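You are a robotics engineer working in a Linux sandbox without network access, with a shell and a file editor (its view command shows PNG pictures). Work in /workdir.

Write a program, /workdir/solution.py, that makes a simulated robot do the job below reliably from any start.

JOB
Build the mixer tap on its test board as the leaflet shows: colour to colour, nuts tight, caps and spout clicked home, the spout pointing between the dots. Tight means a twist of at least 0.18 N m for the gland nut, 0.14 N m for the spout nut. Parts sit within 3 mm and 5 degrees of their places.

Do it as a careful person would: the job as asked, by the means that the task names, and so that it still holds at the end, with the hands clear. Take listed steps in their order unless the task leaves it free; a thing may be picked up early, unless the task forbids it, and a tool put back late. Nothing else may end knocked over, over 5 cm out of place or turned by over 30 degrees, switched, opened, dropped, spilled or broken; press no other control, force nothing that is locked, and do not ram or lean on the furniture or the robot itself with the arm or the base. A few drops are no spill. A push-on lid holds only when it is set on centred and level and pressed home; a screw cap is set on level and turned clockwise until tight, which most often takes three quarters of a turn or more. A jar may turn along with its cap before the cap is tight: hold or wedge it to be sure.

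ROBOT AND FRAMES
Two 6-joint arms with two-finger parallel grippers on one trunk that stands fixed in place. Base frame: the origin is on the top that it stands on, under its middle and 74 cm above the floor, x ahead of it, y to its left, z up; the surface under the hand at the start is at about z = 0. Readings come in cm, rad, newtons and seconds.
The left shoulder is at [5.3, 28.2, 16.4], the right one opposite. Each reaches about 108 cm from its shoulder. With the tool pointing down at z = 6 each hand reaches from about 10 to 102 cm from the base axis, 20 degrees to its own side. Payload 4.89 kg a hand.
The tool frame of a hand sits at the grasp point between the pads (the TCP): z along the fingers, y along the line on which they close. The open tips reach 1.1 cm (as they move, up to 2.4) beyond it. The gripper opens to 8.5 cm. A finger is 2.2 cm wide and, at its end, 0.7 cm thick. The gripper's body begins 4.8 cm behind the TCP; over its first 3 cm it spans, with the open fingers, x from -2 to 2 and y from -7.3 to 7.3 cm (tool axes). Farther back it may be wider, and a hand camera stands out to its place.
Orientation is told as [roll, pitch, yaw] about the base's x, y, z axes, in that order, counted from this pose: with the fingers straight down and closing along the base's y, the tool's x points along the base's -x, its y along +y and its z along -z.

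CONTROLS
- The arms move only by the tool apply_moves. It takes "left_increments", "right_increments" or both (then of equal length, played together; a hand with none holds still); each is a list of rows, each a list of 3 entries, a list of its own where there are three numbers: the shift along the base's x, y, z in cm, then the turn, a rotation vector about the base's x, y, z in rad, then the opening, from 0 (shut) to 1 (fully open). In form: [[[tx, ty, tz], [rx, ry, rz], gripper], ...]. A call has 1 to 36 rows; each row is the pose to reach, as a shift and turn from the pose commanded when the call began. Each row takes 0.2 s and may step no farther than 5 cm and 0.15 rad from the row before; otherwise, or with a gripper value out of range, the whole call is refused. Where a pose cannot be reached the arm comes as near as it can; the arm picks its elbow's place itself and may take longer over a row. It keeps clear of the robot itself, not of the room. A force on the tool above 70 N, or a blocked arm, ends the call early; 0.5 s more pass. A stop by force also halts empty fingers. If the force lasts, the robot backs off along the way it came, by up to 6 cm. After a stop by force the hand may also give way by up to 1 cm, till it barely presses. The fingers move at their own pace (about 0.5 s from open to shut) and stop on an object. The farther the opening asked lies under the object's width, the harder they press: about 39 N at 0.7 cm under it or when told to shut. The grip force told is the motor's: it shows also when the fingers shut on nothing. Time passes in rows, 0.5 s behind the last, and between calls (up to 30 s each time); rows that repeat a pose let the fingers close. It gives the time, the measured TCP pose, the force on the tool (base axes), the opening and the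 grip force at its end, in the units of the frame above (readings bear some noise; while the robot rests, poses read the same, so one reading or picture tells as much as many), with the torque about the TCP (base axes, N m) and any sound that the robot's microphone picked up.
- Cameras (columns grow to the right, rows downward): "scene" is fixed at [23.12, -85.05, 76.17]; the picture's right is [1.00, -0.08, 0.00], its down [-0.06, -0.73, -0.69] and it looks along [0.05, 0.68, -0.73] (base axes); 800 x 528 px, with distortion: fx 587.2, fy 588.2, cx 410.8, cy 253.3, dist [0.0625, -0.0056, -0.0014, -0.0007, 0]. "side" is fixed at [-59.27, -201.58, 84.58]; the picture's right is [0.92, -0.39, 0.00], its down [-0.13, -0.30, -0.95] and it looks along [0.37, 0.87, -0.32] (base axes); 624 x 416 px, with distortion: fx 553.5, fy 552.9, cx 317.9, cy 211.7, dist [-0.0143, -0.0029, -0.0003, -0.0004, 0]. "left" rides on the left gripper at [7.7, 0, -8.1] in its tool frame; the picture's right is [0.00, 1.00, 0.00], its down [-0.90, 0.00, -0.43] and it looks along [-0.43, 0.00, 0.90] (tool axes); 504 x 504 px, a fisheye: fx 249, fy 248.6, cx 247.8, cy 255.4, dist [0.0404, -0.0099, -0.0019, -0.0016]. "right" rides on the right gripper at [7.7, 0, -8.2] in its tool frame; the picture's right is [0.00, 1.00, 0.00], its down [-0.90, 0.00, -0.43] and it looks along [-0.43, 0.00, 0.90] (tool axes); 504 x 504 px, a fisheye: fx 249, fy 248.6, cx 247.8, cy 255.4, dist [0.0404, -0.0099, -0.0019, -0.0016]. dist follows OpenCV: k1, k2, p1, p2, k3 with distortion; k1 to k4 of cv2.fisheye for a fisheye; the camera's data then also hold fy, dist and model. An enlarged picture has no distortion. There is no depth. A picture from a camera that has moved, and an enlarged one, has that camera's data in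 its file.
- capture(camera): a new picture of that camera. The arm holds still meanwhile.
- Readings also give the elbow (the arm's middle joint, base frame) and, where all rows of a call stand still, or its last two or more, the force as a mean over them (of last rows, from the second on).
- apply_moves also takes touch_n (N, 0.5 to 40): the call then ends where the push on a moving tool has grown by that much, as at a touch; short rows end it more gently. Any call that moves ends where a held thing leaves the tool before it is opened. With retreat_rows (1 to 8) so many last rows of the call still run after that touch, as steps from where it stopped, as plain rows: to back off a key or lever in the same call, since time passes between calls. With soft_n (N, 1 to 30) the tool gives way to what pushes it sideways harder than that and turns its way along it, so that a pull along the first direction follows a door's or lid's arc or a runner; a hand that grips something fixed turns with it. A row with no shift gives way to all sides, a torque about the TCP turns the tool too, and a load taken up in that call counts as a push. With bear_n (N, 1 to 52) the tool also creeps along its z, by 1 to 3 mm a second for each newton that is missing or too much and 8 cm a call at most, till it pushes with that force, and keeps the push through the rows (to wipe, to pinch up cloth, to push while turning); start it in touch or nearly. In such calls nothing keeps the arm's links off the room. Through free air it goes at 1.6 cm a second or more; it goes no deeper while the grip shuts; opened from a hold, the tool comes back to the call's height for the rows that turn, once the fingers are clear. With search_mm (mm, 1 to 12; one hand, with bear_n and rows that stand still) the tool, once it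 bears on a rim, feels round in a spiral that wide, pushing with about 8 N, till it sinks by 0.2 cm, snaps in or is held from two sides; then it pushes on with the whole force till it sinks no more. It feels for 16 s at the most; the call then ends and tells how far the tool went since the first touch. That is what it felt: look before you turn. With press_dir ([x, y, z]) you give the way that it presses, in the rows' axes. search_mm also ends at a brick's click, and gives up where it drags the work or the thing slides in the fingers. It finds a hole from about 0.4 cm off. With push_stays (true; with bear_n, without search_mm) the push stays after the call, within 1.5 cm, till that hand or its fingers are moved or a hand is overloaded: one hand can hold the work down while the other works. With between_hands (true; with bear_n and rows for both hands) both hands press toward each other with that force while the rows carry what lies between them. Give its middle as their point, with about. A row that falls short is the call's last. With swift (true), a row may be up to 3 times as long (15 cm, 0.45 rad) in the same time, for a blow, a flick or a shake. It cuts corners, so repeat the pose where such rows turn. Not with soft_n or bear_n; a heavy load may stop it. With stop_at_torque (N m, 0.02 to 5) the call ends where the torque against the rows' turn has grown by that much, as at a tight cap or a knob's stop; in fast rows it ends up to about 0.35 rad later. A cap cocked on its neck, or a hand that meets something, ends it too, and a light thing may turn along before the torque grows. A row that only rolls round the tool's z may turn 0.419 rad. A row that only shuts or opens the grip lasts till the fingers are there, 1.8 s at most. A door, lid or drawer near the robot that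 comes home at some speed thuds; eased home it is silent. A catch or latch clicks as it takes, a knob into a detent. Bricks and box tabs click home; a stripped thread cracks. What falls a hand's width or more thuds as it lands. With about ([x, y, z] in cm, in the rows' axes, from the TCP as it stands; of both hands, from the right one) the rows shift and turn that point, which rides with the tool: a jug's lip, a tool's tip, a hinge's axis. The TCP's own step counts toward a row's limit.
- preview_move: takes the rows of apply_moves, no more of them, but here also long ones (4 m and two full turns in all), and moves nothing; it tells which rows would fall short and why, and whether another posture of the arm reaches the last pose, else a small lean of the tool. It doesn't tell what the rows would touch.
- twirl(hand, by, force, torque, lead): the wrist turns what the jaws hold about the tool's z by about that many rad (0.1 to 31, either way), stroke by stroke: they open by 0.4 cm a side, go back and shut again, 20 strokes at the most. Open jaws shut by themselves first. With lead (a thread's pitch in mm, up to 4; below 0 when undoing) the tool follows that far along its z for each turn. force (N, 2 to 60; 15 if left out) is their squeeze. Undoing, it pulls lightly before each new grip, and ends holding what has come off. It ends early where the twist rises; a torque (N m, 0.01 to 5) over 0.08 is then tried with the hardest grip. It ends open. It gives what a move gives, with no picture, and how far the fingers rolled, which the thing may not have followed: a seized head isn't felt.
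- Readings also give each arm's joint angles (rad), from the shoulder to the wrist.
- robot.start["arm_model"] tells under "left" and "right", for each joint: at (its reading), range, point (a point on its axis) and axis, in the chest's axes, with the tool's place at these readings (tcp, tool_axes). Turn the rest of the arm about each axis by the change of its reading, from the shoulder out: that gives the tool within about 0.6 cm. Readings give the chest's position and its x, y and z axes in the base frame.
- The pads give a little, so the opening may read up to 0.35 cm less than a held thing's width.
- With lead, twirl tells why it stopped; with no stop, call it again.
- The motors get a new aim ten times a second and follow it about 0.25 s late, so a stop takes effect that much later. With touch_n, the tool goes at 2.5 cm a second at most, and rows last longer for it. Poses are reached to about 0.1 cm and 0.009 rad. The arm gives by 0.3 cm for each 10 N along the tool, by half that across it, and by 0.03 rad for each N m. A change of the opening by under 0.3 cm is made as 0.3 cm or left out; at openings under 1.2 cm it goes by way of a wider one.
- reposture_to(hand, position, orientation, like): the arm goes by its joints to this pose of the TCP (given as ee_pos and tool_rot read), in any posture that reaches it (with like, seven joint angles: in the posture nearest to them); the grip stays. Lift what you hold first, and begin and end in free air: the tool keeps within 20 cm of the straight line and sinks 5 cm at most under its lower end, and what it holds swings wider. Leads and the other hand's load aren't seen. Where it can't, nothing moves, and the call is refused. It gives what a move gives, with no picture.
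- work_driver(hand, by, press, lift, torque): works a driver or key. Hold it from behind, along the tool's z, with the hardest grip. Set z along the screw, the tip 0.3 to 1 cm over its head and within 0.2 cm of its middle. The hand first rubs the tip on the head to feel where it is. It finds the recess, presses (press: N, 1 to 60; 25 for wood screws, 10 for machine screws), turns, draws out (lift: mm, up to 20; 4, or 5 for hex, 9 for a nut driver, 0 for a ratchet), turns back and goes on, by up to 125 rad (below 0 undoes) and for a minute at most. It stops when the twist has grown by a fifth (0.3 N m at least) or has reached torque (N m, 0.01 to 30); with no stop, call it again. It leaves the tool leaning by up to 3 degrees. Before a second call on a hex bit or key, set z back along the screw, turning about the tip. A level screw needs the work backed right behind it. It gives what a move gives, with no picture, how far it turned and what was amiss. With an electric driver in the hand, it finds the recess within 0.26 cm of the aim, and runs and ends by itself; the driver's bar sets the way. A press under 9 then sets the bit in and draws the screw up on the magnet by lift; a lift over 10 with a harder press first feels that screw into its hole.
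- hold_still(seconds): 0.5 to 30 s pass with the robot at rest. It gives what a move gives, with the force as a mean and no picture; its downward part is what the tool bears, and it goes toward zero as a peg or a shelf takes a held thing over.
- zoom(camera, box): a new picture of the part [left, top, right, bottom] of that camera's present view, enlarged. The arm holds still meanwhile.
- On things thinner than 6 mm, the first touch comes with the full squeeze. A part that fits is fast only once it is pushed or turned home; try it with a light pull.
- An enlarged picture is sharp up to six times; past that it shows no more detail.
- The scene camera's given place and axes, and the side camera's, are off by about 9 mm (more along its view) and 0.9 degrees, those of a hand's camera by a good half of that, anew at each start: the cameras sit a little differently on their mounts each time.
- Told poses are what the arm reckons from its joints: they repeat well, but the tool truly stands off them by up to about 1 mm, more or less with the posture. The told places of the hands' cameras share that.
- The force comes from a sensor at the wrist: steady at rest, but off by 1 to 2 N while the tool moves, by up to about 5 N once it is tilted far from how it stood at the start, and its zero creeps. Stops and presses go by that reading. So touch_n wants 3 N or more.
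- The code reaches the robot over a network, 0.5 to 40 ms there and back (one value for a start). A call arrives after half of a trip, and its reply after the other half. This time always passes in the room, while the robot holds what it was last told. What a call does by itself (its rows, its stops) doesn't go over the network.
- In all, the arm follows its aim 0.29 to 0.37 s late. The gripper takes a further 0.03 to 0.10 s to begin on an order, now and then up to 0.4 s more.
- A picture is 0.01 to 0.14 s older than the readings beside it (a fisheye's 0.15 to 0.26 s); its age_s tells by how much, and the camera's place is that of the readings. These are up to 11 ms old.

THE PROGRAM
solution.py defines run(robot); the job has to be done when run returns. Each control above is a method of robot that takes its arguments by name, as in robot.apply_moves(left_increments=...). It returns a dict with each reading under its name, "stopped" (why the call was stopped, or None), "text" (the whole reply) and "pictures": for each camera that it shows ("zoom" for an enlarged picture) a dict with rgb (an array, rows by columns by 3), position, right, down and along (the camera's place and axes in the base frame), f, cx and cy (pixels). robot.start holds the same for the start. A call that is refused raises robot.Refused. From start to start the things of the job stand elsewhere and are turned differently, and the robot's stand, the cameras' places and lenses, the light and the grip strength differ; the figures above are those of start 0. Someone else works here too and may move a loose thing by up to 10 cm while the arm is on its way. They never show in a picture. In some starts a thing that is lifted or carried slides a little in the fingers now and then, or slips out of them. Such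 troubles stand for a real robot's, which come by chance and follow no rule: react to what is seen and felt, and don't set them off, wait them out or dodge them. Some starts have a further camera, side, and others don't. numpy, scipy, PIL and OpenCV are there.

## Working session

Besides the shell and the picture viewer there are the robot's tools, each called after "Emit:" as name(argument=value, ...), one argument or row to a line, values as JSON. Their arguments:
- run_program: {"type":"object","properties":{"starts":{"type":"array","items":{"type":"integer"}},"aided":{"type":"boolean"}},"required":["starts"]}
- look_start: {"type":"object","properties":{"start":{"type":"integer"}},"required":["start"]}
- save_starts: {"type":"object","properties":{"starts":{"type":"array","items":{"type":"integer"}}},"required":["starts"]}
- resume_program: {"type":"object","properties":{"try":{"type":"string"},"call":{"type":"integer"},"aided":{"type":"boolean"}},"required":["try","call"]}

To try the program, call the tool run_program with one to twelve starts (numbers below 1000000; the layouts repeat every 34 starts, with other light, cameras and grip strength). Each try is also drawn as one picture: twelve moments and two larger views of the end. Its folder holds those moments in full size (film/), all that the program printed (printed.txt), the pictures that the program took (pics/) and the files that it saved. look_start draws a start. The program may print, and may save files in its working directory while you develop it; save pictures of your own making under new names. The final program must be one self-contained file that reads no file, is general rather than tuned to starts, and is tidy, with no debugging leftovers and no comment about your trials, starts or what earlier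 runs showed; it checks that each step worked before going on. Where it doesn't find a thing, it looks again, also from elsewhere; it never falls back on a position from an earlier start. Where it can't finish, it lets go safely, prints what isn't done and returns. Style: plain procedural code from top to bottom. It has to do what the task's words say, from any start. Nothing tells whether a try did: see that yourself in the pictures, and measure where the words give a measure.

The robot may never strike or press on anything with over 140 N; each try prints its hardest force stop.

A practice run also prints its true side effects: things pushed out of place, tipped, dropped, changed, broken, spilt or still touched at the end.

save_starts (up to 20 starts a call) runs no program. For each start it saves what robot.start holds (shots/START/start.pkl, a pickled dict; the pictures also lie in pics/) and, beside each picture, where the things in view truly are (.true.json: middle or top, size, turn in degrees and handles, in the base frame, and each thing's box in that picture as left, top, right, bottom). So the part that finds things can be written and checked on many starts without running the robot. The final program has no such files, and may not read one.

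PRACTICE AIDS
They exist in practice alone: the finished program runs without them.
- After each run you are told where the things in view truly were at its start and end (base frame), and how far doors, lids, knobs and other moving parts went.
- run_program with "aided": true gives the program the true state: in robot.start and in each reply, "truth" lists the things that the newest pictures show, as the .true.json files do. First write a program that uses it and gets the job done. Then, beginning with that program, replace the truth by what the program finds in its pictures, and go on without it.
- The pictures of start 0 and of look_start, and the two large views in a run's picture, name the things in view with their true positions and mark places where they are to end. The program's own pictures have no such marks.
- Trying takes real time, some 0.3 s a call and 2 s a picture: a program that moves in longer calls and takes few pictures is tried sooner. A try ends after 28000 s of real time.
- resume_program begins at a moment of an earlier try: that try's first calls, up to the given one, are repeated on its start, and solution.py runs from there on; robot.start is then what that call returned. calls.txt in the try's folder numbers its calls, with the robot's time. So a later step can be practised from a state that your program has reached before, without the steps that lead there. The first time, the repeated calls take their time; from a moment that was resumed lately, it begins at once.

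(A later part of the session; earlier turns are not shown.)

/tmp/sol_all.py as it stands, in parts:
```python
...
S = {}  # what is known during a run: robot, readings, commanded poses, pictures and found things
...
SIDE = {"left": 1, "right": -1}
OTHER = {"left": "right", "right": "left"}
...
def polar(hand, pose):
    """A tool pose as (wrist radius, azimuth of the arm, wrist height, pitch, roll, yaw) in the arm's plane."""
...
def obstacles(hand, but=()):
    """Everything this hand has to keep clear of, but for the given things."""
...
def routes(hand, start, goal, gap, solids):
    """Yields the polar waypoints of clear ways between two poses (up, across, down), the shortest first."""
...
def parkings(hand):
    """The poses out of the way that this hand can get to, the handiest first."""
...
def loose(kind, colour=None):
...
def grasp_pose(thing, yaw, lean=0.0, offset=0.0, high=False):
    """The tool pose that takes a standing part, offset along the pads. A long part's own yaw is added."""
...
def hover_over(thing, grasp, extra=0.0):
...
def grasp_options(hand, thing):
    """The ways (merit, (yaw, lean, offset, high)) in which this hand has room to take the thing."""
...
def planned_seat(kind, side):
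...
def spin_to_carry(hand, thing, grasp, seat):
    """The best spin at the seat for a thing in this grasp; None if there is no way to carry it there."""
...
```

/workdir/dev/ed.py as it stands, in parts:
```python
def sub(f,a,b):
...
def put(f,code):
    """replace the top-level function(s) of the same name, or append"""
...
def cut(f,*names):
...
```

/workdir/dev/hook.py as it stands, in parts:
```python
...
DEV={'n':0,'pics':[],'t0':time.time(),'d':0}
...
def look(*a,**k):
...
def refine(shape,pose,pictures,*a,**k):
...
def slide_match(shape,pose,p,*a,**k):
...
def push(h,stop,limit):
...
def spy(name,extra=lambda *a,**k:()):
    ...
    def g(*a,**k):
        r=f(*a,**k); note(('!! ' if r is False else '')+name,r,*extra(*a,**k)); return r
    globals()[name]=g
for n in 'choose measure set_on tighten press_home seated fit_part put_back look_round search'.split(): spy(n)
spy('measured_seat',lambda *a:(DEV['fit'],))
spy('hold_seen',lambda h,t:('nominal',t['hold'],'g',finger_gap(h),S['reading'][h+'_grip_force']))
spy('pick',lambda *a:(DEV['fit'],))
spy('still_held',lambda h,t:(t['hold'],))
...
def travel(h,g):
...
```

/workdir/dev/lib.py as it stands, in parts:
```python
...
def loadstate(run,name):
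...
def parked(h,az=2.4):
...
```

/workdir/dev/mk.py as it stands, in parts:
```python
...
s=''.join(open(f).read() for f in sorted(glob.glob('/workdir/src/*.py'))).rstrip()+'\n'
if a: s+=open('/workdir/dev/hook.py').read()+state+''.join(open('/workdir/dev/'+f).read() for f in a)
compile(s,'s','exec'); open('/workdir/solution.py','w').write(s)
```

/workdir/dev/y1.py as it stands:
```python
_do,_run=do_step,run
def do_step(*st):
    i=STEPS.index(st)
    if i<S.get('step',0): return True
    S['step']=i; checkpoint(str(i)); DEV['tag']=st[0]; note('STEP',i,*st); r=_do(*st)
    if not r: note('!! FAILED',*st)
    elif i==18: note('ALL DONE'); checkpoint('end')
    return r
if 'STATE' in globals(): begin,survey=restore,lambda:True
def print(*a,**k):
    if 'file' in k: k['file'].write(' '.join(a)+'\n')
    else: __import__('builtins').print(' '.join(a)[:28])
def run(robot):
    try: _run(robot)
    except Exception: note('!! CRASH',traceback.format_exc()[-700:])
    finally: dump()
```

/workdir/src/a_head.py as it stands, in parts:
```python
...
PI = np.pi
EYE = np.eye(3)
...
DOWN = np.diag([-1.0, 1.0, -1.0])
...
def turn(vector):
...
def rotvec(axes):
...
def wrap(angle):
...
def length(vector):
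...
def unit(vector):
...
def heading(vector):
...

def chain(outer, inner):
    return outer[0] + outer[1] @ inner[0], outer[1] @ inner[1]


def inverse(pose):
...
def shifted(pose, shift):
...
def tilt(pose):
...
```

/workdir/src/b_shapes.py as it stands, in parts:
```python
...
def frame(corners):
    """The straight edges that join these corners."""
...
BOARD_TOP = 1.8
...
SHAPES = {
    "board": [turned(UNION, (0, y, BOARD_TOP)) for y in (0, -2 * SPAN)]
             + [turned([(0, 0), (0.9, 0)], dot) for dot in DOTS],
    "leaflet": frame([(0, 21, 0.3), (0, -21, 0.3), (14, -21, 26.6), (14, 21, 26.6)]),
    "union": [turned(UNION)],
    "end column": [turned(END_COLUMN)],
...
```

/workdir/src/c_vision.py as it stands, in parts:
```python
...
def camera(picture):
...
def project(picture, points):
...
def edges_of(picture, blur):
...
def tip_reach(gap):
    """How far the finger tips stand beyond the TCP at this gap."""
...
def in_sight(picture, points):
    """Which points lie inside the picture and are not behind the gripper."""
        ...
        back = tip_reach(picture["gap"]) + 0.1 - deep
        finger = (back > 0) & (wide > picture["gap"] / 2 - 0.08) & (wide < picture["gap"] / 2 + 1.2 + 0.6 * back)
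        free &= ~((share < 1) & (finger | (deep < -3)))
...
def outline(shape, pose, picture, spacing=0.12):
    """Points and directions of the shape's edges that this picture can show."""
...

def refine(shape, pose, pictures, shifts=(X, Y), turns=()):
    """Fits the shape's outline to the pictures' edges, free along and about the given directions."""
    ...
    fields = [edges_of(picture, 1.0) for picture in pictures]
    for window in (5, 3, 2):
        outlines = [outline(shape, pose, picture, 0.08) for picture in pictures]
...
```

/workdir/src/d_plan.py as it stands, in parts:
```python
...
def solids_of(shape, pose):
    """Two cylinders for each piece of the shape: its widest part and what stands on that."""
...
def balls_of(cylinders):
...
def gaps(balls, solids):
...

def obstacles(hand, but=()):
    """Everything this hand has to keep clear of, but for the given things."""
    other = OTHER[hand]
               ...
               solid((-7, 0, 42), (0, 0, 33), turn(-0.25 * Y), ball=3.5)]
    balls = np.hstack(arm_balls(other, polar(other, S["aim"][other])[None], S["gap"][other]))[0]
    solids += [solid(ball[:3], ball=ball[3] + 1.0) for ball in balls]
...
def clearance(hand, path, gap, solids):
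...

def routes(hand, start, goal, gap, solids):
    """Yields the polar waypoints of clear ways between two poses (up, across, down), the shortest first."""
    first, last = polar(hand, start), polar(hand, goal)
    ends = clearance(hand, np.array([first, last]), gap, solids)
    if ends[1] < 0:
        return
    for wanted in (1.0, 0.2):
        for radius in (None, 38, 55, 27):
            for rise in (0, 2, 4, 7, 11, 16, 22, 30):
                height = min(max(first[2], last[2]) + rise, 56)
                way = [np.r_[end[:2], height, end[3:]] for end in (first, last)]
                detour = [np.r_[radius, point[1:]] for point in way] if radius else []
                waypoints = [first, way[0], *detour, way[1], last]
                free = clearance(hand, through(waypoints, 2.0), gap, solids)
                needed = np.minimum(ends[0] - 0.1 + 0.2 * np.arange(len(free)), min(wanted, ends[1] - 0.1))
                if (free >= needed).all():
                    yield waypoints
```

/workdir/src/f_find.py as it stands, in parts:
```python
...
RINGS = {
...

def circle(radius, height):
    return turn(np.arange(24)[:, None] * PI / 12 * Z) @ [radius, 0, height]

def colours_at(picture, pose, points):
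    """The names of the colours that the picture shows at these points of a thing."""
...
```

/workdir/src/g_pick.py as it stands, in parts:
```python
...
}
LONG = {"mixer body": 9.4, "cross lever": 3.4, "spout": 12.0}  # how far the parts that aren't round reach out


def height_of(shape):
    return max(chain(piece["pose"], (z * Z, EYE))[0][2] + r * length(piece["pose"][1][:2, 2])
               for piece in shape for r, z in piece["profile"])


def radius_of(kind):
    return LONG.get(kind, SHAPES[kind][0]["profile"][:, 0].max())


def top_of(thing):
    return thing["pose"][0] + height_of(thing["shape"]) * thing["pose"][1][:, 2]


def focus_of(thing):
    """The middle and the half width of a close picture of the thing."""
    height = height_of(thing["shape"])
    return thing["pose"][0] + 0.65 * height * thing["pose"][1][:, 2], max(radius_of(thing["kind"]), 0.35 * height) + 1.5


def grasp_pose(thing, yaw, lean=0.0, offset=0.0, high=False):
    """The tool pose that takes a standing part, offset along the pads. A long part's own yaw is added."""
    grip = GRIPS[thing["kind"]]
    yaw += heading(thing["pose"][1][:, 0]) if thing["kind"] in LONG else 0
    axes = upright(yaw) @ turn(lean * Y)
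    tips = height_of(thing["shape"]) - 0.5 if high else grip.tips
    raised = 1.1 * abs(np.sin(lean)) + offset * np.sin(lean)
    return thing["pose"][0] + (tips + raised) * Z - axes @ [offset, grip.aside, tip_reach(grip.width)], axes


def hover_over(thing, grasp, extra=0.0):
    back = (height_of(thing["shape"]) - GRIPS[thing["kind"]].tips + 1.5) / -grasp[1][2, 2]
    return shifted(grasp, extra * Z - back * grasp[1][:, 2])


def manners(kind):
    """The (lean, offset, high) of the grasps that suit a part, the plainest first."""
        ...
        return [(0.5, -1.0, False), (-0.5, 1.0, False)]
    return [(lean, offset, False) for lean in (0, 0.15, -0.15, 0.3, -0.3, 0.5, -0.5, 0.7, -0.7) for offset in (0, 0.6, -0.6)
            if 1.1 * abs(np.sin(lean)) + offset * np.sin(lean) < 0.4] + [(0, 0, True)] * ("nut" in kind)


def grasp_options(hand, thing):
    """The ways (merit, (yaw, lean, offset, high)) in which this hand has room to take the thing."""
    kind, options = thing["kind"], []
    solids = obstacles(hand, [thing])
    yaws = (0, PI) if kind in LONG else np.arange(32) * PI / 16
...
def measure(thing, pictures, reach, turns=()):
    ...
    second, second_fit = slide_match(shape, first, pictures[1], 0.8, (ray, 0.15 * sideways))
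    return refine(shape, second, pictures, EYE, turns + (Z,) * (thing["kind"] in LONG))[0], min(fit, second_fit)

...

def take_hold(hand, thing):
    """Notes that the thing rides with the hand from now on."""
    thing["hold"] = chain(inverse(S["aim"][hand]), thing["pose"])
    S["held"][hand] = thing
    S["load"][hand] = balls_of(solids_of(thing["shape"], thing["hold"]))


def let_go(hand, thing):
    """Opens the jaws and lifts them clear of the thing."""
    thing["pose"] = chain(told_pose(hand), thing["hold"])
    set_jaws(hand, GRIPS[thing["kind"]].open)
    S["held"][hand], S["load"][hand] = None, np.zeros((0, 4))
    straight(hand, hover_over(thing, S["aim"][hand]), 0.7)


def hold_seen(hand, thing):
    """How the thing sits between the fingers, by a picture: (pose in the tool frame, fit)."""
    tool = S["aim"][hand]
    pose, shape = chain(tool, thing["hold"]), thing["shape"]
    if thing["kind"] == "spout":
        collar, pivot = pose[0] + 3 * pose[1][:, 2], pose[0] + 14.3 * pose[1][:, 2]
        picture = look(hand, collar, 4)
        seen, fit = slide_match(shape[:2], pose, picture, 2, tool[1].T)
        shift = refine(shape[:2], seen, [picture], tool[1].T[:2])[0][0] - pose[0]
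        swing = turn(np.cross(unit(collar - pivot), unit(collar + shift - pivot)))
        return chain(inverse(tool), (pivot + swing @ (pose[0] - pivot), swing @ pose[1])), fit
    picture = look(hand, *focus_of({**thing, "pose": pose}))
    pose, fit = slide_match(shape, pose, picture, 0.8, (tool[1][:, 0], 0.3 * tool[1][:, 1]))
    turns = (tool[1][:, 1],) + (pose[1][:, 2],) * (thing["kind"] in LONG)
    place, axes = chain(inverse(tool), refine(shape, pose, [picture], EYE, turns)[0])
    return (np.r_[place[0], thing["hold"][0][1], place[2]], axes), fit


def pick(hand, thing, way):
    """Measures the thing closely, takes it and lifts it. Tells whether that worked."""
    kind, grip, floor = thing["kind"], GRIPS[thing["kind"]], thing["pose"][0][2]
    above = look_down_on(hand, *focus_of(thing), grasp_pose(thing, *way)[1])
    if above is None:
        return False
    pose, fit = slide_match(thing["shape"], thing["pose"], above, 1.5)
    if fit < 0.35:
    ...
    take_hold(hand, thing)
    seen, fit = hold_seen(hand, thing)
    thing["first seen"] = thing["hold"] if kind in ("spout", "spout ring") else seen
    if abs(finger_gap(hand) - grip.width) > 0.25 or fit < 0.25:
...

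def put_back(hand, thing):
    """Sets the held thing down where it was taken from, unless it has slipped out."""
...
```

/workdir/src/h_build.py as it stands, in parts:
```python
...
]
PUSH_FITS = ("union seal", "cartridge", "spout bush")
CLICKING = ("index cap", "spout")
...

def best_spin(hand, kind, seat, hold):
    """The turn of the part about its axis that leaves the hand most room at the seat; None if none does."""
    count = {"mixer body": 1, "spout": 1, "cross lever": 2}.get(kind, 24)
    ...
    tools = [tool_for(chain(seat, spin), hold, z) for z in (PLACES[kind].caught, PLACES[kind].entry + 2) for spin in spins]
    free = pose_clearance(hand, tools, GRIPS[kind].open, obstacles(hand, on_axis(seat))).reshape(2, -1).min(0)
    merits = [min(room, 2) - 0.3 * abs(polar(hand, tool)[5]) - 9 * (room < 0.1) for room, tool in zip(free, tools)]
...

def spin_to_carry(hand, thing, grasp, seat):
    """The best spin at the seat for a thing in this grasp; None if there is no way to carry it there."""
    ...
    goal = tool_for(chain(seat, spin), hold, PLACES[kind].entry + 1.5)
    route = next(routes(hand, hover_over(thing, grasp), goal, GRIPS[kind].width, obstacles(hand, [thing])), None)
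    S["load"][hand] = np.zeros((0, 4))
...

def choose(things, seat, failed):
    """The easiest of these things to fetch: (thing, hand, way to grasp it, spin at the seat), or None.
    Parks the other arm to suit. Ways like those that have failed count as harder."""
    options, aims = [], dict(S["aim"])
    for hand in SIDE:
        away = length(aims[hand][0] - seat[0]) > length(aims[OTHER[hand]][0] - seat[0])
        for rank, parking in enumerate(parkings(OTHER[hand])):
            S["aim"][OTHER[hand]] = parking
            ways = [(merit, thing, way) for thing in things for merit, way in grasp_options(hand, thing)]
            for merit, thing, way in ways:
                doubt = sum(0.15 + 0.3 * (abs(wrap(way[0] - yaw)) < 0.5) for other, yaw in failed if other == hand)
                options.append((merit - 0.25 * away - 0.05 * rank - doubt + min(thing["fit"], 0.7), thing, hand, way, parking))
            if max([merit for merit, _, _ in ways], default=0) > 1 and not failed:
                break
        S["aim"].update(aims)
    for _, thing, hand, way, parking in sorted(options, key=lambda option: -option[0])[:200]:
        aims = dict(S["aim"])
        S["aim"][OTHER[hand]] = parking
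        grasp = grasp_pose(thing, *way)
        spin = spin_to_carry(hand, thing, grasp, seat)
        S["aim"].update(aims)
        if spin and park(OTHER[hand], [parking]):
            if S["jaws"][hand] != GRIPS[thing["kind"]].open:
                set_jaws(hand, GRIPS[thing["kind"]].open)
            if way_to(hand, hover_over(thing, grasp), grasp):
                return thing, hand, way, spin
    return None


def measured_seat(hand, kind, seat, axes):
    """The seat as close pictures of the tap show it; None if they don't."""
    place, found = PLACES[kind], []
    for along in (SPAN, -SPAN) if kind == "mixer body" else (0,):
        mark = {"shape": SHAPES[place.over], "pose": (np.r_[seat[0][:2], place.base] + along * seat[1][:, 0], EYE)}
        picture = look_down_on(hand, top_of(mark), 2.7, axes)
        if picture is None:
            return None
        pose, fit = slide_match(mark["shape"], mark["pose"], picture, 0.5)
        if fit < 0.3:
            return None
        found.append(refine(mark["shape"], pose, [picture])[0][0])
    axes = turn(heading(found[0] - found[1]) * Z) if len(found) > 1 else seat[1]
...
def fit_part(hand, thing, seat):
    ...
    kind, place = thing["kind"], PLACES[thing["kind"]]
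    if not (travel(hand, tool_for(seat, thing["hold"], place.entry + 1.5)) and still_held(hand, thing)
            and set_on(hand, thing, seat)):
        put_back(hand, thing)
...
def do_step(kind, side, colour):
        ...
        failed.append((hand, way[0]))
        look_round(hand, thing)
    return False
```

```bash
cd /workdir/dev && cat > t16.py <<'E'
from lib import *
loadstate('041_start0','3')
b=loose('union seal')[0]; seat=planned_seat('union seal',-1)
aims=dict(S['aim'])
for h in SIDE:
  for pk in parkings(OTHER[h]):
    S['aim'][OTHER[h]]=pk
    o=sorted(grasp_options(h,b),key=lambda o:-o[0]); out=[]
    for m,w in o[:40]:
        g=grasp_pose(b,*w); sp=spin_to_carry(h,b,g,seat) is not None
        r=next(routes(h,S['aim'][h],hover_over(b,g),3.5,obstacles(h)),None) is not None
        out.append((round(m,2),np.round(w[:3],2).tolist(),sp,r))
    print(h,round(polar(OTHER[h],pk)[1],1),len(o),out[:1],sum(x[2] for x in out),sum(x[3] for x in out))
  S['aim'].update(aims)
E
python t16.py; sed -n '/^23[89]\|^24[0-5]/p' ../runs/041_start0/calls.txt; grep -A3 '^\[23[89]' ../runs/041_start0/log.txt | head -5
```

```text
left -2.4 1 [(np.float64(-0.46), [3.53, -0.3, 0.0], True, False)] 1 0
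left -2.9 1 [(np.float64(-0.46), [3.53, -0.3, 0.0], True, False)] 1 0
left -2.0 1 [(np.float64(-0.46), [3.53, -0.3, 0.0], False, False)] 0 0
left -1.6 0 [] 0 0
left -1.2 0 [] 0 0
left -0.8 0 [] 0 0
left -0.4 0 [] 0 0
right 2.4 0 [] 0 0
right 2.9 0 [] 0 0
right 2.0 0 [] 0 0
right 1.6 0 [] 0 0
right 1.2 0 [] 0 0
right 0.8 0 [] 0 0
right 0.4 0 [] 0 0
238 396.1 s preview_move
239 401.1 s apply_moves
240 406.2 s apply_moves
241 411.3 s apply_moves
242 415.8 s apply_moves
243 417.4 s apply_moves
244 418.5 s preview_move
245 421.8 s apply_moves
```

```bash
cd /workdir && python - <<'E'
import sys; sys.path.insert(0,'dev')
from ed import *
f='src/c_vision.py'
sub(f,'(wide < picture["gap"] / 2 + 1.2 + 0.6 * back)','(wide < picture["gap"] / 2 + thick)')
sub(f,'''        finger = (back''','''        thick = 1.7 + 1.5 * np.maximum(back - 3.5, 0)
        finger = (back''')
sub(f,'shifts=(X, Y), turns=()):','shifts=(X, Y), turns=(), windows=(5, 3, 2)):')
sub(f,'for window in (5, 3, 2):','for window in windows:')
f='src/d_plan.py'
sub(f,'''def obstacles(hand, but=()):
    """Everything this hand has to keep clear of, but for the given things."""''','''def obstacles(hand, but=(), parking=None):
    """Everything this hand has to keep clear of, but for the given things; the other hand where it is, or parked."""''')
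sub(f,'polar(other, S["aim"][other])','polar(other, parking or S["aim"][other])')
sub(f,'def routes(','''def way_out(hand, pose, gap, solids):
    """The polar coordinates of the pose and of a place near it from which the hand is free to rise."""
    room = pose_clearance(hand, [pose], gap, solids)[0]
    for shift in [np.zeros(3), -8 * pose[1][:, 2], *circle(4, 1)[::3], *circle(9, 2)[::3]]:
        way = [polar(hand, shifted(pose, step)) for step in (0, shift, shift + 14 * Z)]
        if clearance(hand, through(way, 1.5), gap, solids).min() > min(room - 0.1, 0.5):
            return way[:2]
    return way[:1]


def routes(''')
put(f,'''
def routes(hand, start, goal, gap, solids):
    """Yields the polar waypoints of clear ways between two poses (out, up, across, down, in), the shortest first."""
    ends = pose_clearance(hand, [start, goal], gap, solids)
    if ends[1] < 0:
        return
    out, back = (way_out(hand, pose, gap, solids) for pose in (start, goal))
    ways = [[out[0], back[0]]] if length(goal[0] - start[0]) < 8 else []
    for radius in (None, 38, 55, 27):
        for rise in (0, 2, 4, 7, 11, 16, 22, 30):
            height = min(max(out[-1][2], back[-1][2]) + rise, 56)
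            over = [np.r_[end[:2], height, end[3:]] for end in (out[-1], back[-1])]
            detour = [np.r_[radius, point[1:]] for point in over] if radius else []
            ways.append([*out, over[0], *detour, over[1], *back[::-1]])
    for wanted in (1.0, 0.2):
        for way in ways:
            free = clearance(hand, through(way, 2.0), gap, solids)
            if (free >= np.minimum(ends[0] - 0.1 + 0.2 * wanted * np.arange(len(free)), min(wanted, ends[1] - 0.1))).all():
                yield way
''')
s=open('src/f_find.py').read(); i=s.index('def circle'); j=s.index('def colours_at'); open('src/f_find.py','w').write(s[:i]+s[j:])
sub('src/a_head.py','def chain(',s[i:j]+'def chain(')
f='src/g_pick.py'
s=open(f).read(); i=s.index('LONG = '); j=s.index('def grasp_pose'); open(f,'w').write(s[:i]+'\n\n'+s[j:])
s=open('src/b_shapes.py').read().rstrip('\n')+'''
LONG = {"mixer body": 9.4, "cross lever": 3.4, "spout": 12.0}  # how far the parts that aren't round reach out
SOFT = ("union seal", "spout ring")
EITHER_WAY_UP = SOFT + ("spout bush",)


def height_of(shape, up=Z):
    """How far the shape reaches along this direction of its own frame."""
    return max(chain(piece["pose"], (z * Z, EYE))[0] @ up + r * length(np.cross(piece["pose"][1][:, 2], up))
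               for piece in shape for r, z in piece["profile"])


def middle_of(shape):
    return np.array([height_of(shape, axis) - height_of(shape, -axis) for axis in EYE]) / 2


def radius_of(kind):
    return LONG.get(kind, SHAPES[kind][0]["profile"][:, 0].max())


def resting(shape, axes, place):
    """The pose in which the shape, turned to these axes, rests with its middle over a point of a level surface."""
    return place - axes @ middle_of(shape) * [1, 1, 0] + height_of(shape, -axes[2]) * Z, axes


def place_of(thing):
    """The point under the thing's middle, at the height of its lowest point."""
    origin, axes = thing["pose"]
    return origin - resting(thing["shape"], axes, np.zeros(3))[0]


def focus_of(thing):
    """The middle and the half width of a close picture of the thing."""
    height = height_of(thing["shape"])
    return thing["pose"][0] + 0.65 * height * thing["pose"][1][:, 2], max(radius_of(thing["kind"]), 0.35 * height) + 1.5


'''
open('src/b_shapes.py','w').write(s)
sub(f,'''    return [(lean, offset, False) for lean in (0, 0.15, -0.15, 0.3, -0.3, 0.5, -0.5, 0.7, -0.7) for offset in (0, 0.6, -0.6)
            if 1.1 * abs(np.sin(lean)) + offset * np.sin(lean) < 0.4] + [(0, 0, True)] * ("nut" in kind)''',
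'''    plain = [(lean, offset, False) for lean in (0, 0.15, -0.15, 0.3, -0.3, 0.5, -0.5, 0.7, -0.7, 0.9)
             for offset in (0, 0.6, -0.6) if 1.1 * abs(np.sin(lean)) + offset * np.sin(lean) < 0.4]
    return plain + [(1.1, -0.8, False)] + [(0, 0, True)] * ("nut" in kind)''')
sub(f,'def grasp_options(hand, thing):','def grasp_options(hand, thing, parking):')
sub(f,'solids = obstacles(hand, [thing])','solids = obstacles(hand, [thing], parking)')
put(f,'''
def take_hold(hand, thing):
    """Notes that the thing rides with the hand from now on."""
    thing["taken at"], thing["hold"] = S["aim"][hand], chain(inverse(S["aim"][hand]), thing["pose"])
    S["held"][hand] = thing
    S["load"][hand] = balls_of(solids_of(thing["shape"], thing["hold"]))


def let_go(hand, thing):
    """Opens the jaws and lifts them clear of the thing."""
    grip = GRIPS[thing["kind"]]
    thing["pose"] = chain(told_pose(hand), thing["hold"])
    set_jaws(hand, finger_gap(hand) + grip.open - grip.width)
    S["held"][hand], S["load"][hand] = None, np.zeros((0, 4))
    straight(hand, hover_over(thing, S["aim"][hand]), 0.7)


def hold_seen(hand, thing):
    """How the thing sits between the fingers, by a picture: (pose in the tool frame, fit)."""
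    tool = S["aim"][hand]
    pose, shape = chain(tool, thing["hold"]), thing["shape"]
    if thing["kind"] == "spout":
        collar, pivot = pose[0] + 3 * pose[1][:, 2], pose[0] + 14.3 * pose[1][:, 2]
        picture = look(hand, collar, 4)
        seen, fit = slide_match(shape[:2], pose, picture, 2, tool[1].T)
        shift = refine(shape[:2], seen, [picture], tool[1].T[:2])[0][0] - pose[0]
        swing = turn(np.cross(unit(collar - pivot), unit(collar + shift - pivot)))
        return chain(inverse(tool), (pivot + swing @ (pose[0] - pivot), swing @ pose[1])), fit
    picture = look(hand, *focus_of({**thing, "pose": pose}))
    plane = unit(np.cross(tool[1][:, 1], Z)), 0.3 * tool[1][:, 1]
    if thing["kind"] == "spout ring":
        pose, fit = slide_match(shape, pose, picture, 0.4, plane)
    else:
        pose, fit = max((slide_match(shape, shifted(pose, -sunk * Z), picture, 0.5, plane) for sunk in (0, 0.4, 0.8, 1.2)),
                        key=lambda match: match[1])
        turns = (tool[1][:, 1],) + (pose[1][:, 2],) * (thing["kind"] in LONG)
        pose = refine(shape, pose, [picture], EYE, turns, (8, 5, 3, 2))[0]
    place, axes = chain(inverse(tool), pose)
    return (np.r_[place[0], thing["hold"][0][1], place[2]], axes), fit


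def put_back(hand, thing):
    """Sets the held thing down where it was taken from, unless it has slipped out."""
    if holding(hand) and travel(hand, shifted(thing["taken at"], 5 * Z)):
        set_down(hand, thing["taken at"])
    let_go(hand, thing)
''')
sub(f,'def put_back(','''def set_down(hand, pose):
    if not straight(hand, pose, 0.3, touch_n=5) and holding(hand):
        push(hand, pose[0][2] + 0.3, 10)


def put_back(''')
sub(f,'def take_hold(','''def holding(hand):
    return finger_gap(hand) > 0.15 and S["reading"][hand + "_grip_force"] > 0.5


def take_hold(''')
s=open(f).read(); i=s.index('    seen, fit = hold_seen(hand, thing)\n    thing["first seen"]'); j=s.index('def set_down')
open(f,'w').write(s[:i]+'''    if not holding(hand) or abs(finger_gap(hand) - grip.width) > 0.3:
        let_go(hand, thing)
        return False
    thing["first seen"] = thing["hold"] if kind in ("spout", "spout ring") else hold_seen(hand, thing)[0]
    straight(hand, shifted(grasp, 4.5 * pose[1][:, 2]) if kind == "spout" else hover, 0.7)
    return True


'''+s[j:])
f='src/h_build.py'
sub(f,'def best_spin(hand, kind, seat, hold):','def best_spin(hand, kind, seat, hold, parking):')
sub(f,'obstacles(hand, on_axis(seat)))','obstacles(hand, on_axis(seat), parking))')
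sub(f,'def spin_to_carry(hand, thing, grasp, seat):','def spin_to_carry(hand, thing, grasp, seat, parking):')
sub(f,'best_spin(hand, kind, seat, hold)\n','best_spin(hand, kind, seat, hold, parking)\n')
sub(f,'obstacles(hand, [thing])), None)','obstacles(hand, [thing], parking)), None)')
sub(f,'''        mark = {"shape": SHAPES[place.over], "pose": (np.r_[seat[0][:2], place.base] + along * seat[1][:, 0], EYE)}
        picture = look_down_on(hand, top_of(mark), 2.7, axes)''','''        shape, foot = SHAPES[place.over], np.r_[seat[0][:2], place.base] + along * seat[1][:, 0]
        picture = look_down_on(hand, foot + height_of(shape) * Z, 2.7, axes)''')
sub(f,'slide_match(mark["shape"], mark["pose"], picture','slide_match(shape, (foot, EYE), picture')
sub(f,'refine(mark["shape"],','refine(shape,')
put(f,'''
def choose(things, seat, failed):
    """The easiest of these things to fetch: (thing, hand, way to grasp it, spin at the seat), or None.
    Parks the other arm to suit. Ways like those that have failed count as harder."""
    options = []
    for hand in SIDE:
        away = length(S["aim"][hand][0] - seat[0]) > length(S["aim"][OTHER[hand]][0] - seat[0])
        for rank, parking in enumerate(parkings(OTHER[hand])):
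            ways = [(merit, thing, way) for thing in things for merit, way in grasp_options(hand, thing, parking)
                    if abs(way[1]) <= STEEPEST.get(thing["kind"], 0.5)]
            for merit, thing, way in ways:
                doubt = sum(0.15 + 0.3 * (abs(wrap(way[0] - yaw)) < 0.5) for other, yaw in failed if other == hand)
                options.append((merit - 0.25 * away - 0.05 * rank - doubt + min(thing["fit"], 0.7), thing, hand, way, parking))
            if max([merit for merit, _, _ in ways], default=0) > 1 and not failed:
                break
    for _, thing, hand, way, parking in sorted(options, key=lambda option: -option[0])[:200]:
        grasp = grasp_pose(thing, *way)
        spin = spin_to_carry(hand, thing, grasp, seat, parking)
        if spin and park(OTHER[hand], [parking]):
            if S["jaws"][hand] != GRIPS[thing["kind"]].open:
                set_jaws(hand, GRIPS[thing["kind"]].open)
            if way_to(hand, hover_over(thing, grasp), grasp):
                return thing, hand, way, spin
    return None


def still_held(hand, thing):
    """Checks that the thing is in the fingers, and notes it if a picture shows that it has slid there."""
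    seen, fit = hold_seen(hand, thing)
    if not holding(hand) or fit < 0.2:
        return holding(hand) and thing["kind"] in SOFT
    hold = chain(chain(seen, inverse(thing["first seen"])), thing["hold"])
    sight, up = unit(hold[0] - S["mount"][hand][0]), S["aim"][hand][1][2]
    slide, swing = np.cross(hold[0] - thing["hold"][0], sight), length(rotvec(hold[1] @ thing["hold"][1].T))
    if swing > 0.04 or thing["kind"] in ("spout", "spout ring") or (abs(up @ sight) > 0.93 and length(slide) > 0.07):
        thing["hold"] = hold
    elif length(slide) > 0.07:
        sunk = slide[1] / np.cross(-up, sight)[1]
        thing["hold"] = shifted(thing["hold"], -sunk * up) if sunk > 0 else hold
    return True


def seated(hand, thing, seat):
    """Measures the fitted part from two sides and tells whether it is at its seat."""
    expected = {**thing, "pose": seat}
    pictures = views_of(hand, *focus_of(expected), 2)
    if len(pictures) < 2:
        return False
    pose, fit = measure(expected, pictures, 0.4)
    turned_by = length(rotvec(pose[1] @ seat[1].T))
    return fit > 0.3 and length(pose[0] - seat[0]) < (0.8 if thing["kind"] == "spout" else 0.27) and turned_by < 0.07


def do_step(kind, side, colour):
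    """Fetches a part and fits it, starting over where that goes wrong. Tells whether it is fitted."""
    planned, failed = planned_seat(kind, side), []
    for _ in range(12):
        if not (loose(kind, colour) or search(kind, colour)):
            return False
        choice = choose([thing for thing in loose(kind, colour) if tilt(thing["pose"]) < 0.1], planned, failed)
        if choice is None:
            if not make_room(loose(kind, colour)):
                return False
            continue
        thing, hand, way, spin = choice
        hold, origin = chain(inverse(grasp_pose(thing, *way)), thing["pose"]), place_of(thing)
        seat = measured_seat(hand, kind, planned, upright(heading(-tool_for(chain(planned, spin), hold, 0)[1][:, 0])))
        if seat and pick(hand, thing, way) and fit_part(hand, thing, chain(seat, spin)):
            thing.update(pose=seat, fitted=True)
            return True
        failed.append((hand, way[0]))
        look_round(hand, thing, origin)
    return False
''')
sub(f,'''    if not (travel(hand, tool_for(seat, thing["hold"], place.entry + 1.5)) and still_held(hand, thing)
            and set_on(hand, thing, seat)):''','''    if not (holding(hand) and travel(hand, tool_for(seat, thing["hold"], place.entry + 1.5))
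            and still_held(hand, thing) and set_on(hand, thing, seat)):''')
sub(f,'PUSH_FITS = (','STEEPEST = {"mixer body": 0.3, "union seal": 0.3, "index cap": 0.3, "cartridge": 0.3}  # lean of the hand at fitting\nPUSH_FITS = (')
put('src/e_move.py','''
def views_of(hand, point, half, count):
    """Up to so many pictures of the point: one from above, the others aslant from different sides."""
    axes = upright(heading(S["aim"][hand][1][:, 1]) - PI / 2)
    above = look_down_on(hand, point, half, axes) or look_down_on(hand, point, half, upright(polar(hand, (point, DOWN))[1]))
    pictures, start = [above] if above else [], S["aim"][hand]
    for step in circle(max(6.5, half), 0)[[2, 18, 10, 22, 6, 14, 0, 4, 8, 12, 16, 20]]:
        pose = shifted(start, start[1] @ step + Z)
        if not 0 < len(pictures) < count:
            break
        if min(length(picture["tool"][0] - pose[0]) for picture in pictures) > length(step) and travel(hand, pose):
            pictures.append(look(hand, point, half))
    return pictures
''')
cut('src/f_survey.py','look_round','search')
open('src/g_recover.py','w').write('''# ---------------------------------------------------------------- parts that have been moved, or have fallen

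# where a part that isn't upright is taken from the side: its width there and the height of that on its axis
WAISTS = {
    "wall rose": (5.5, 0.7), "union seal": (2.0, 0.55), "mixer body": (3.2, 5.8), "cartridge": (2.2, 2.2),
    "gland nut": (3.75, 1.0), "spout bush": (2.36, 1.7), "spout ring": (2.5, 0.55), "spout nut": (3.95, 1.3),
    "valve cover": (4.55, 0.8), "cross lever": (6.8, 1.0), "index cap": (1.87, 0.65), "spout": (1.85, 11.0),
}


def oddities(picture):
    """The places where the picture shows something that nothing known accounts for, the plainest first."""
    field = edges_of(picture, 1.5)
    field = field / (field[..., 2:] + 40)
    for thing in S["things"]:
        for piece in thing["shape"]:
            origin, axes = chain(thing["pose"], piece["pose"])
            hull = np.vstack([circle(r + 0.35, z) for r, z in piece["profile"]]) @ axes.T + origin
            cv2.fillConvexPoly(field, cv2.convexHull(np.int32(np.clip(project(picture, hull), -9999, 9999))), 0)
    eye, axes = camera(picture)
    mean = cv2.GaussianBlur(field, (0, 0), picture["f"] / length(picture["at"] - eye))
    corners = mean[..., 2] - length(mean[..., :2])
    peaks = np.argwhere((corners == cv2.dilate(corners, np.ones((45, 45)))) & (corners > 0.025))
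    solids = [one for one in obstacles(picture["hand"], S["things"]) if one[2] > BOARD_TOP]
    places = []
    for row, column in sorted(peaks, key=lambda peak: -corners[tuple(peak)]):
        ray = axes @ np.r_[([column, row] - picture["centre"]) / picture["f"], 1]
        place = eye + ray * (1 - eye[2]) / ray[2]
        if length(place - picture["at"]) < 24 and in_sight(picture, place + circle(1, 0)).all() and not hidden(eye, place, solids):
            places.append(place)
    return sorted(places, key=floor_at)


def floor_at(place):
    return BOARD_TOP if gaps(np.r_[place[:2], 1, 0][None], S["fixtures"][:1])[0] <= 0 else 0.0


def postures(kind):
    """The axes of the ways in which a part may come to lie."""
    if kind in LONG:
        tilts, steps, about = (0, PI / 2, -PI / 2 if kind == "spout" else PI), 72, X
    else:
        tilts, steps, about = np.arange(4 if kind in EITHER_WAY_UP else 7) * PI / 6, 24, Y
    return [turn(2 * PI * step / steps * Z) @ turn(angle * about) for angle in tilts
            for step in range(steps if kind in LONG or np.sin(angle) > 0.1 else 1)]


def evidence(shape, pose, pictures):
    """How well the pictures bear out this pose: (the fit summed along the outlines, the mean fit)."""
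    fits = np.array([slide_match(shape, pose, picture, 0.03)[1] for picture in pictures])
    return (fits - 0.35) @ [len(outline(shape, pose, picture)[0]) ** 0.5 for picture in pictures], fits.mean()


def best_pose(kind, guesses, pictures):
    """The pose that fits all pictures best, from these guesses and the same turned over: (evidence, pose)."""
    shape, trials = SHAPES[kind], []
    over = 2 * middle_of(shape) * Z, turn(PI * X)
    for guess in guesses + [chain(guess, over) for guess in guesses if kind not in EITHER_WAY_UP]:
        pose = refine(shape, guess, pictures, EYE, EYE, (16, 10, 5, 3))[0]
        for pose in (pose, refine(shape, guess, pictures, turns=(Z,))[0]):
            trials.append((evidence(shape, pose, pictures), pose))
    return max(trials, key=lambda trial: trial[0])


def examine(hand, kind, colour, place):
    """Looks closely for a part at this place, however it lies, and notes it. Tells whether it is there."""
    shape, place = SHAPES[kind], np.r_[place[:2], floor_at(place)]
    size = max(radius_of(kind), height_of(shape) / 2)
    pictures = views_of(hand, place + Z, 1.6 * size + 2, 3)
    if len(pictures) < 2:
        return False
    matches = [slide_match(shape, resting(shape, axes, place), pictures[0], 0.8 * size + 0.8) for axes in postures(kind)]
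    matches.sort(key=lambda match: (0.25 - match[1]) * len(outline(shape, match[0], pictures[0], 0.3)[0]) ** 0.5)
    (_, fit), pose = best_pose(kind, [pose for pose, _ in matches[:5]], pictures)
    inner = 0.88 * outline(shape, pose, pictures[0])[0] + 0.12 * middle_of(shape)
    colours = colours_at(pictures[0], pose, inner) if fit > 0.45 else ["none"]
    own = [name for name in colours if name in (colour or SWATCHES[kind][0][2] + " grey" * (kind in LONG))]
    thing = {"kind": kind, "shape": shape, "pose": pose, "colour": colour, "fit": fit}
    place = place_of(thing)
    if len(own) < 0.2 * len(colours) or any(length(place_of(other) - place) < 0.8 for other in known(kind)):
        return False
    if kind in EITHER_WAY_UP and tilt(pose) > PI / 2:
        thing["pose"] = resting(shape, pose[1] @ turn(PI * X), place)
    if tilt(thing["pose"]) < 0.1:
        thing["pose"] = resting(shape, turn(heading(pose[1][:, 0]) * Z), np.r_[place[:2], floor_at(place)])
    S["things"].append(thing)
    return True


def spot_part(hand, kind, colour, pictures, tried):
    """Examines the places not yet tried at which the pictures may show the part. Tells whether it was at one."""
    places = [place_of(thing) for picture in pictures for thing in sightings(picture, [kind] * (kind in RINGS))
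              if all(length(place_of(other) - place_of(thing)) > 1.5 for other in S["things"])]
    for place in places + [place for picture in pictures for place in oddities(picture)[:5]]:
        if all(length((place - other)[:2]) > 1.5 for other in tried):
            tried.append(place)
            if examine(hand, kind, colour, place):
                return True
    return False


def look_round(hand, thing, origin):
    """Looks for a part round the place where it was last known and along the way that it came from its origin."""
    forget(thing)
    kind, last, tried = thing["kind"], place_of(thing), []
    colour = thing["colour"] if thing["colour"] in ("red", "blue") else None
    set_jaws(hand, 4)
    for place in [last, origin, (last + origin) / 2, *(last + circle(16, 0)[::4])]:
        for picture in views_of(hand, np.r_[place[:2], 1], 15, 1):
            if spot_part(hand, kind, colour, [picture], tried):
                return


def search(kind, colour):
    """Looks all over the table for a part, with both hands' cameras. Tells whether it turned up."""
    tried = []
    for standpoints in (STANDPOINTS, MORE_STANDPOINTS):
        for hand in SIDE:
            park(OTHER[hand])
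            for standpoint in standpoints:
                if travel(hand, swung_to(hand, *standpoint)) and spot_part(hand, kind, colour, scan(hand), tried):
                    return True
    return False


def side_grasps(thing, angle):
    """Grasps (merit, tool pose, the part's new axes) in which the part can be set down tilted by only this angle."""
    kind, pose, grasps = thing["kind"], thing["pose"], []
    width, waist = WAISTS[kind]
    spins = [heading(-pose[1][2])] if tilt(pose) < 3 else np.arange(12) * PI / 6
    if kind in LONG:
        spins = [spin for spin in (PI / 2, -PI / 2) if spin * pose[1][2, 1] < 0.15]
    offset, depth = np.mgrid[-1:1.01:0.1, 0:1.3:0.05].reshape(2, -1, 1)
    for spin in spins:
        goal = resting(thing["shape"], turn(angle * Y) @ turn(-spin * Z), np.zeros(3))
        floors = (pose, place_of(thing)[2]), (goal, 5.25 * (kind == "mixer body" and angle == 0))
        for axes in [upright(spin + flip) @ turn(lean * Y) for flip in (0, PI) for lean in np.arange(-PI, PI, PI / 24)]:
            tips = waist * Z - offset * axes[:, 0] + depth * axes[:, 2]
            margin = np.minimum(1.1 - abs(offset), depth)[:, 0]
            for (origin, turned_to), floor in floors:
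                up = turned_to[2] @ axes
                height = origin[2] + tips @ turned_to[2] - abs(up[:2]) @ [1.1, width / 2 + 1] - floor
                margin[(height < 0.12) | (up[2] > -0.36)] = -1
            if margin.max() >= 0:
                tcp = tips[margin.argmax()] - tip_reach(width) * axes[:, 2]
                grasps.append((margin.max(), chain(pose, (tcp, axes)), goal[1]))
    return grasps


def free_spots(thing):
    """The places on the table with most room round them."""
    spots = np.mgrid[16:46:3, -54:55:3, 0:1].reshape(3, -1).T.astype(float)
    solids = [one for one in obstacles("left", [thing]) if one[2] < 15]
    merits = gaps(np.c_[spots + 2 * Z, np.full(len(spots), 10)], solids) - 0.04 * length(spots - thing["pose"][0])
    chosen = []
    for spot in spots[np.argsort(0.05 * np.maximum(abs(spots[:, 1]), 25) - merits)]:
        if all(length(spot - other) > 5 for other in chosen):
            chosen.append(spot)
    return chosen[:8]


def shifts_of(hand, thing, angle, parking, opening):
    """Yields (tool pose to take it, tool pose to set it down) that bring the part to a free spot at this tilt."""
    solids, spots = obstacles(hand, [thing], parking), free_spots(thing)
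    if tilt(thing["pose"]) < 0.1:
        grasps = [(merit, grasp_pose(thing, *way), EYE) for merit, way in grasp_options(hand, thing, parking)]
    else:
        grasps = side_grasps(thing, angle)
    for _, grasp, axes in sorted(grasps, key=lambda option: -option[0]):
        if pose_clearance(hand, [grasp, hover_over(thing, grasp)], opening, solids).min() < 0.1:
            continue
        hold = chain(inverse(grasp), thing["pose"])
        load = balls_of(solids_of(thing["shape"], hold))
        goals = [chain(resting(thing["shape"], turn(k * PI / 6 * Z) @ axes, spot), inverse(hold))
                 for spot in spots for k in range(12)]
        room = np.minimum(pose_clearance(hand, goals, opening, solids),
                          [gaps(np.c_[load[:, :3] @ goal[1].T + goal[0], load[:, 3]], solids).min() for goal in goals])
        merits = np.minimum(room, 1.5) - 0.004 * np.arange(len(goals)) - [0.1 * abs(polar(hand, goal)[5]) for goal in goals]
        if room[merits.argmax()] > 0.4:
            yield grasp, goals[merits.argmax()]


def carry_over(hand, thing, grasp, goal, shut):
    """Takes the part in this grasp and sets it down at the goal."""
    if not travel(hand, hover_over(thing, grasp)):
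        return
    pose, fit = slide_match(thing["shape"], thing["pose"], look(hand, *focus_of(thing)), 0.3)
    grasp, thing["pose"] = shifted(grasp, pose[0] - thing["pose"][0]), pose
    if fit < 0.25 or not straight(hand, grasp, 0.4, touch_n=5):
        straight(hand, hover_over(thing, grasp))
        return
    set_jaws(hand, shut)
    take_hold(hand, thing)
    if holding(hand) and straight(hand, hover_over(thing, grasp), 0.7) and travel(hand, shifted(goal, 2 * Z)):
        set_down(hand, goal)
        let_go(hand, thing)
    else:
        put_back(hand, thing)


def move_aside(thing):
    """Moves a part to a free spot, turning it as near upright as one grasp allows. Tells whether there was a way."""
    kind, origin = thing["kind"], place_of(thing)
    width = WAISTS[kind][0]
    opening, shut = width + 1.2, width - 0.7 * (kind not in SOFT)
    if tilt(thing["pose"]) < 0.1:
        opening, shut = GRIPS[kind].open, GRIPS[kind].shut
    for angle in np.arange(0, tilt(thing["pose"]) + 0.4, PI / 2):
        for hand in sorted(SIDE, key=lambda hand: length(S["aim"][hand][0] - origin)):
            for parking in parkings(OTHER[hand]):
                for grasp, goal in islice(shifts_of(hand, thing, angle, parking, opening), 4):
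                    set_jaws(hand, opening)
                    if park(OTHER[hand], [parking]) and way_to(hand, hover_over(thing, grasp), grasp):
                        carry_over(hand, thing, grasp, goal, shut)
                        look_round(hand, thing, origin)
                        return True
    return False


def make_room(things):
    """Stands one of these parts where it can be taken, or else moves a neighbour that is in the way."""
    near = [other for other in S["things"] if other["kind"] in GRIPS and other["kind"] != "spout" and not other.get("fitted")
            and 0 < length(place_of(other) - place_of(things[0])) < 14 + radius_of(other["kind"])]
    near.sort(key=lambda other: length(place_of(other) - place_of(things[0])) - height_of(other["shape"]))
    return any(move_aside(thing) for thing in things + near if thing["kind"] != "spout")


''')
sub('dev/hook.py',"look_round search","look_round search make_room")
sub('dev/hook.py',"spy('pick'","""spy('examine',lambda h,k,c,p:(p,S['things'][-1],place_of(S['things'][-1]),DEV.get('best')))
spy('carry_over',lambda h,t,g,e,s:(h,t['kind'],g,e))
_best=best_pose
def best_pose(k,g,pics):
    r=_best(k,g,pics); DEV['best']=r[0]
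    for p in pics: DEV['pics'][p['i']]['fits'][:]=[(SHAPES[k],r[1],r[0][1])]
    return r
spy('pick'""")
sub('dev/hook.py',"'!! ' if r is False else ''","'!! ' if r is not None and not isinstance(r,tuple) and not r and name!='examine' else ''")
E
cat > dev/y2.py <<'E'
_do2=do_step
def do_step(*st):
    DEV.setdefault('s0',S.get('step',0))
    return STEPS.index(st)<DEV['s0']+2 and _do2(*st)
E
python dev/mk.py 041_start4 9 y1.py y2.py
```

```text
resume 041_start4 503
```

```bash
cd /workdir && wc -l src/*.py solution.py && ls dev runs 2>/dev/null | head -80
```

```text
    76 src/a_head.py
    96 src/b_shapes.py
   169 src/c_vision.py
   179 src/d_plan.py
   185 src/e_move.py
   115 src/f_find.py
   152 src/f_survey.py
   170 src/g_pick.py
   227 src/g_recover.py
   238 src/h_build.py
    14 src/i_run.py
  1726 solution.py
  3347 total
dev:
base0.py
cal0.py
cal5.pkl
ed.py
hook.py
layouts.py
lg.sh
lib.py
m2.py
m3.py
meas.py
mk.py
mont.py
mos.py
sdata.py
show.py
slides.py
sv.py
t1.py
t10.py
t11.py
t12.py
t13.py
t14.py
t15.py
t16.py
t17.py
t2.py
t3.py
t4.py
t5.py
t6.py
t7.py
t8.py
t9.py
tr.sh
vis0.py
x1.py
x2.py
x3.py
y1.py
y2.py

runs:
003_start30
004_start0
005_start0
006_start0
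008_start30
009_start1
009_start30
010_start0
010_start10
010_start12
010_start2
010_start26
010_start27
010_start28
010_start32
010_start33
010_start4
010_start6
010_start7
011_start0
012_start0
013_start0
014_start0
015_start0
016_start0
017_start0
018_start0
019_start0
020_start0
021_start0
022_start0
023_start0
024_start0
025_start0
026_start0
```

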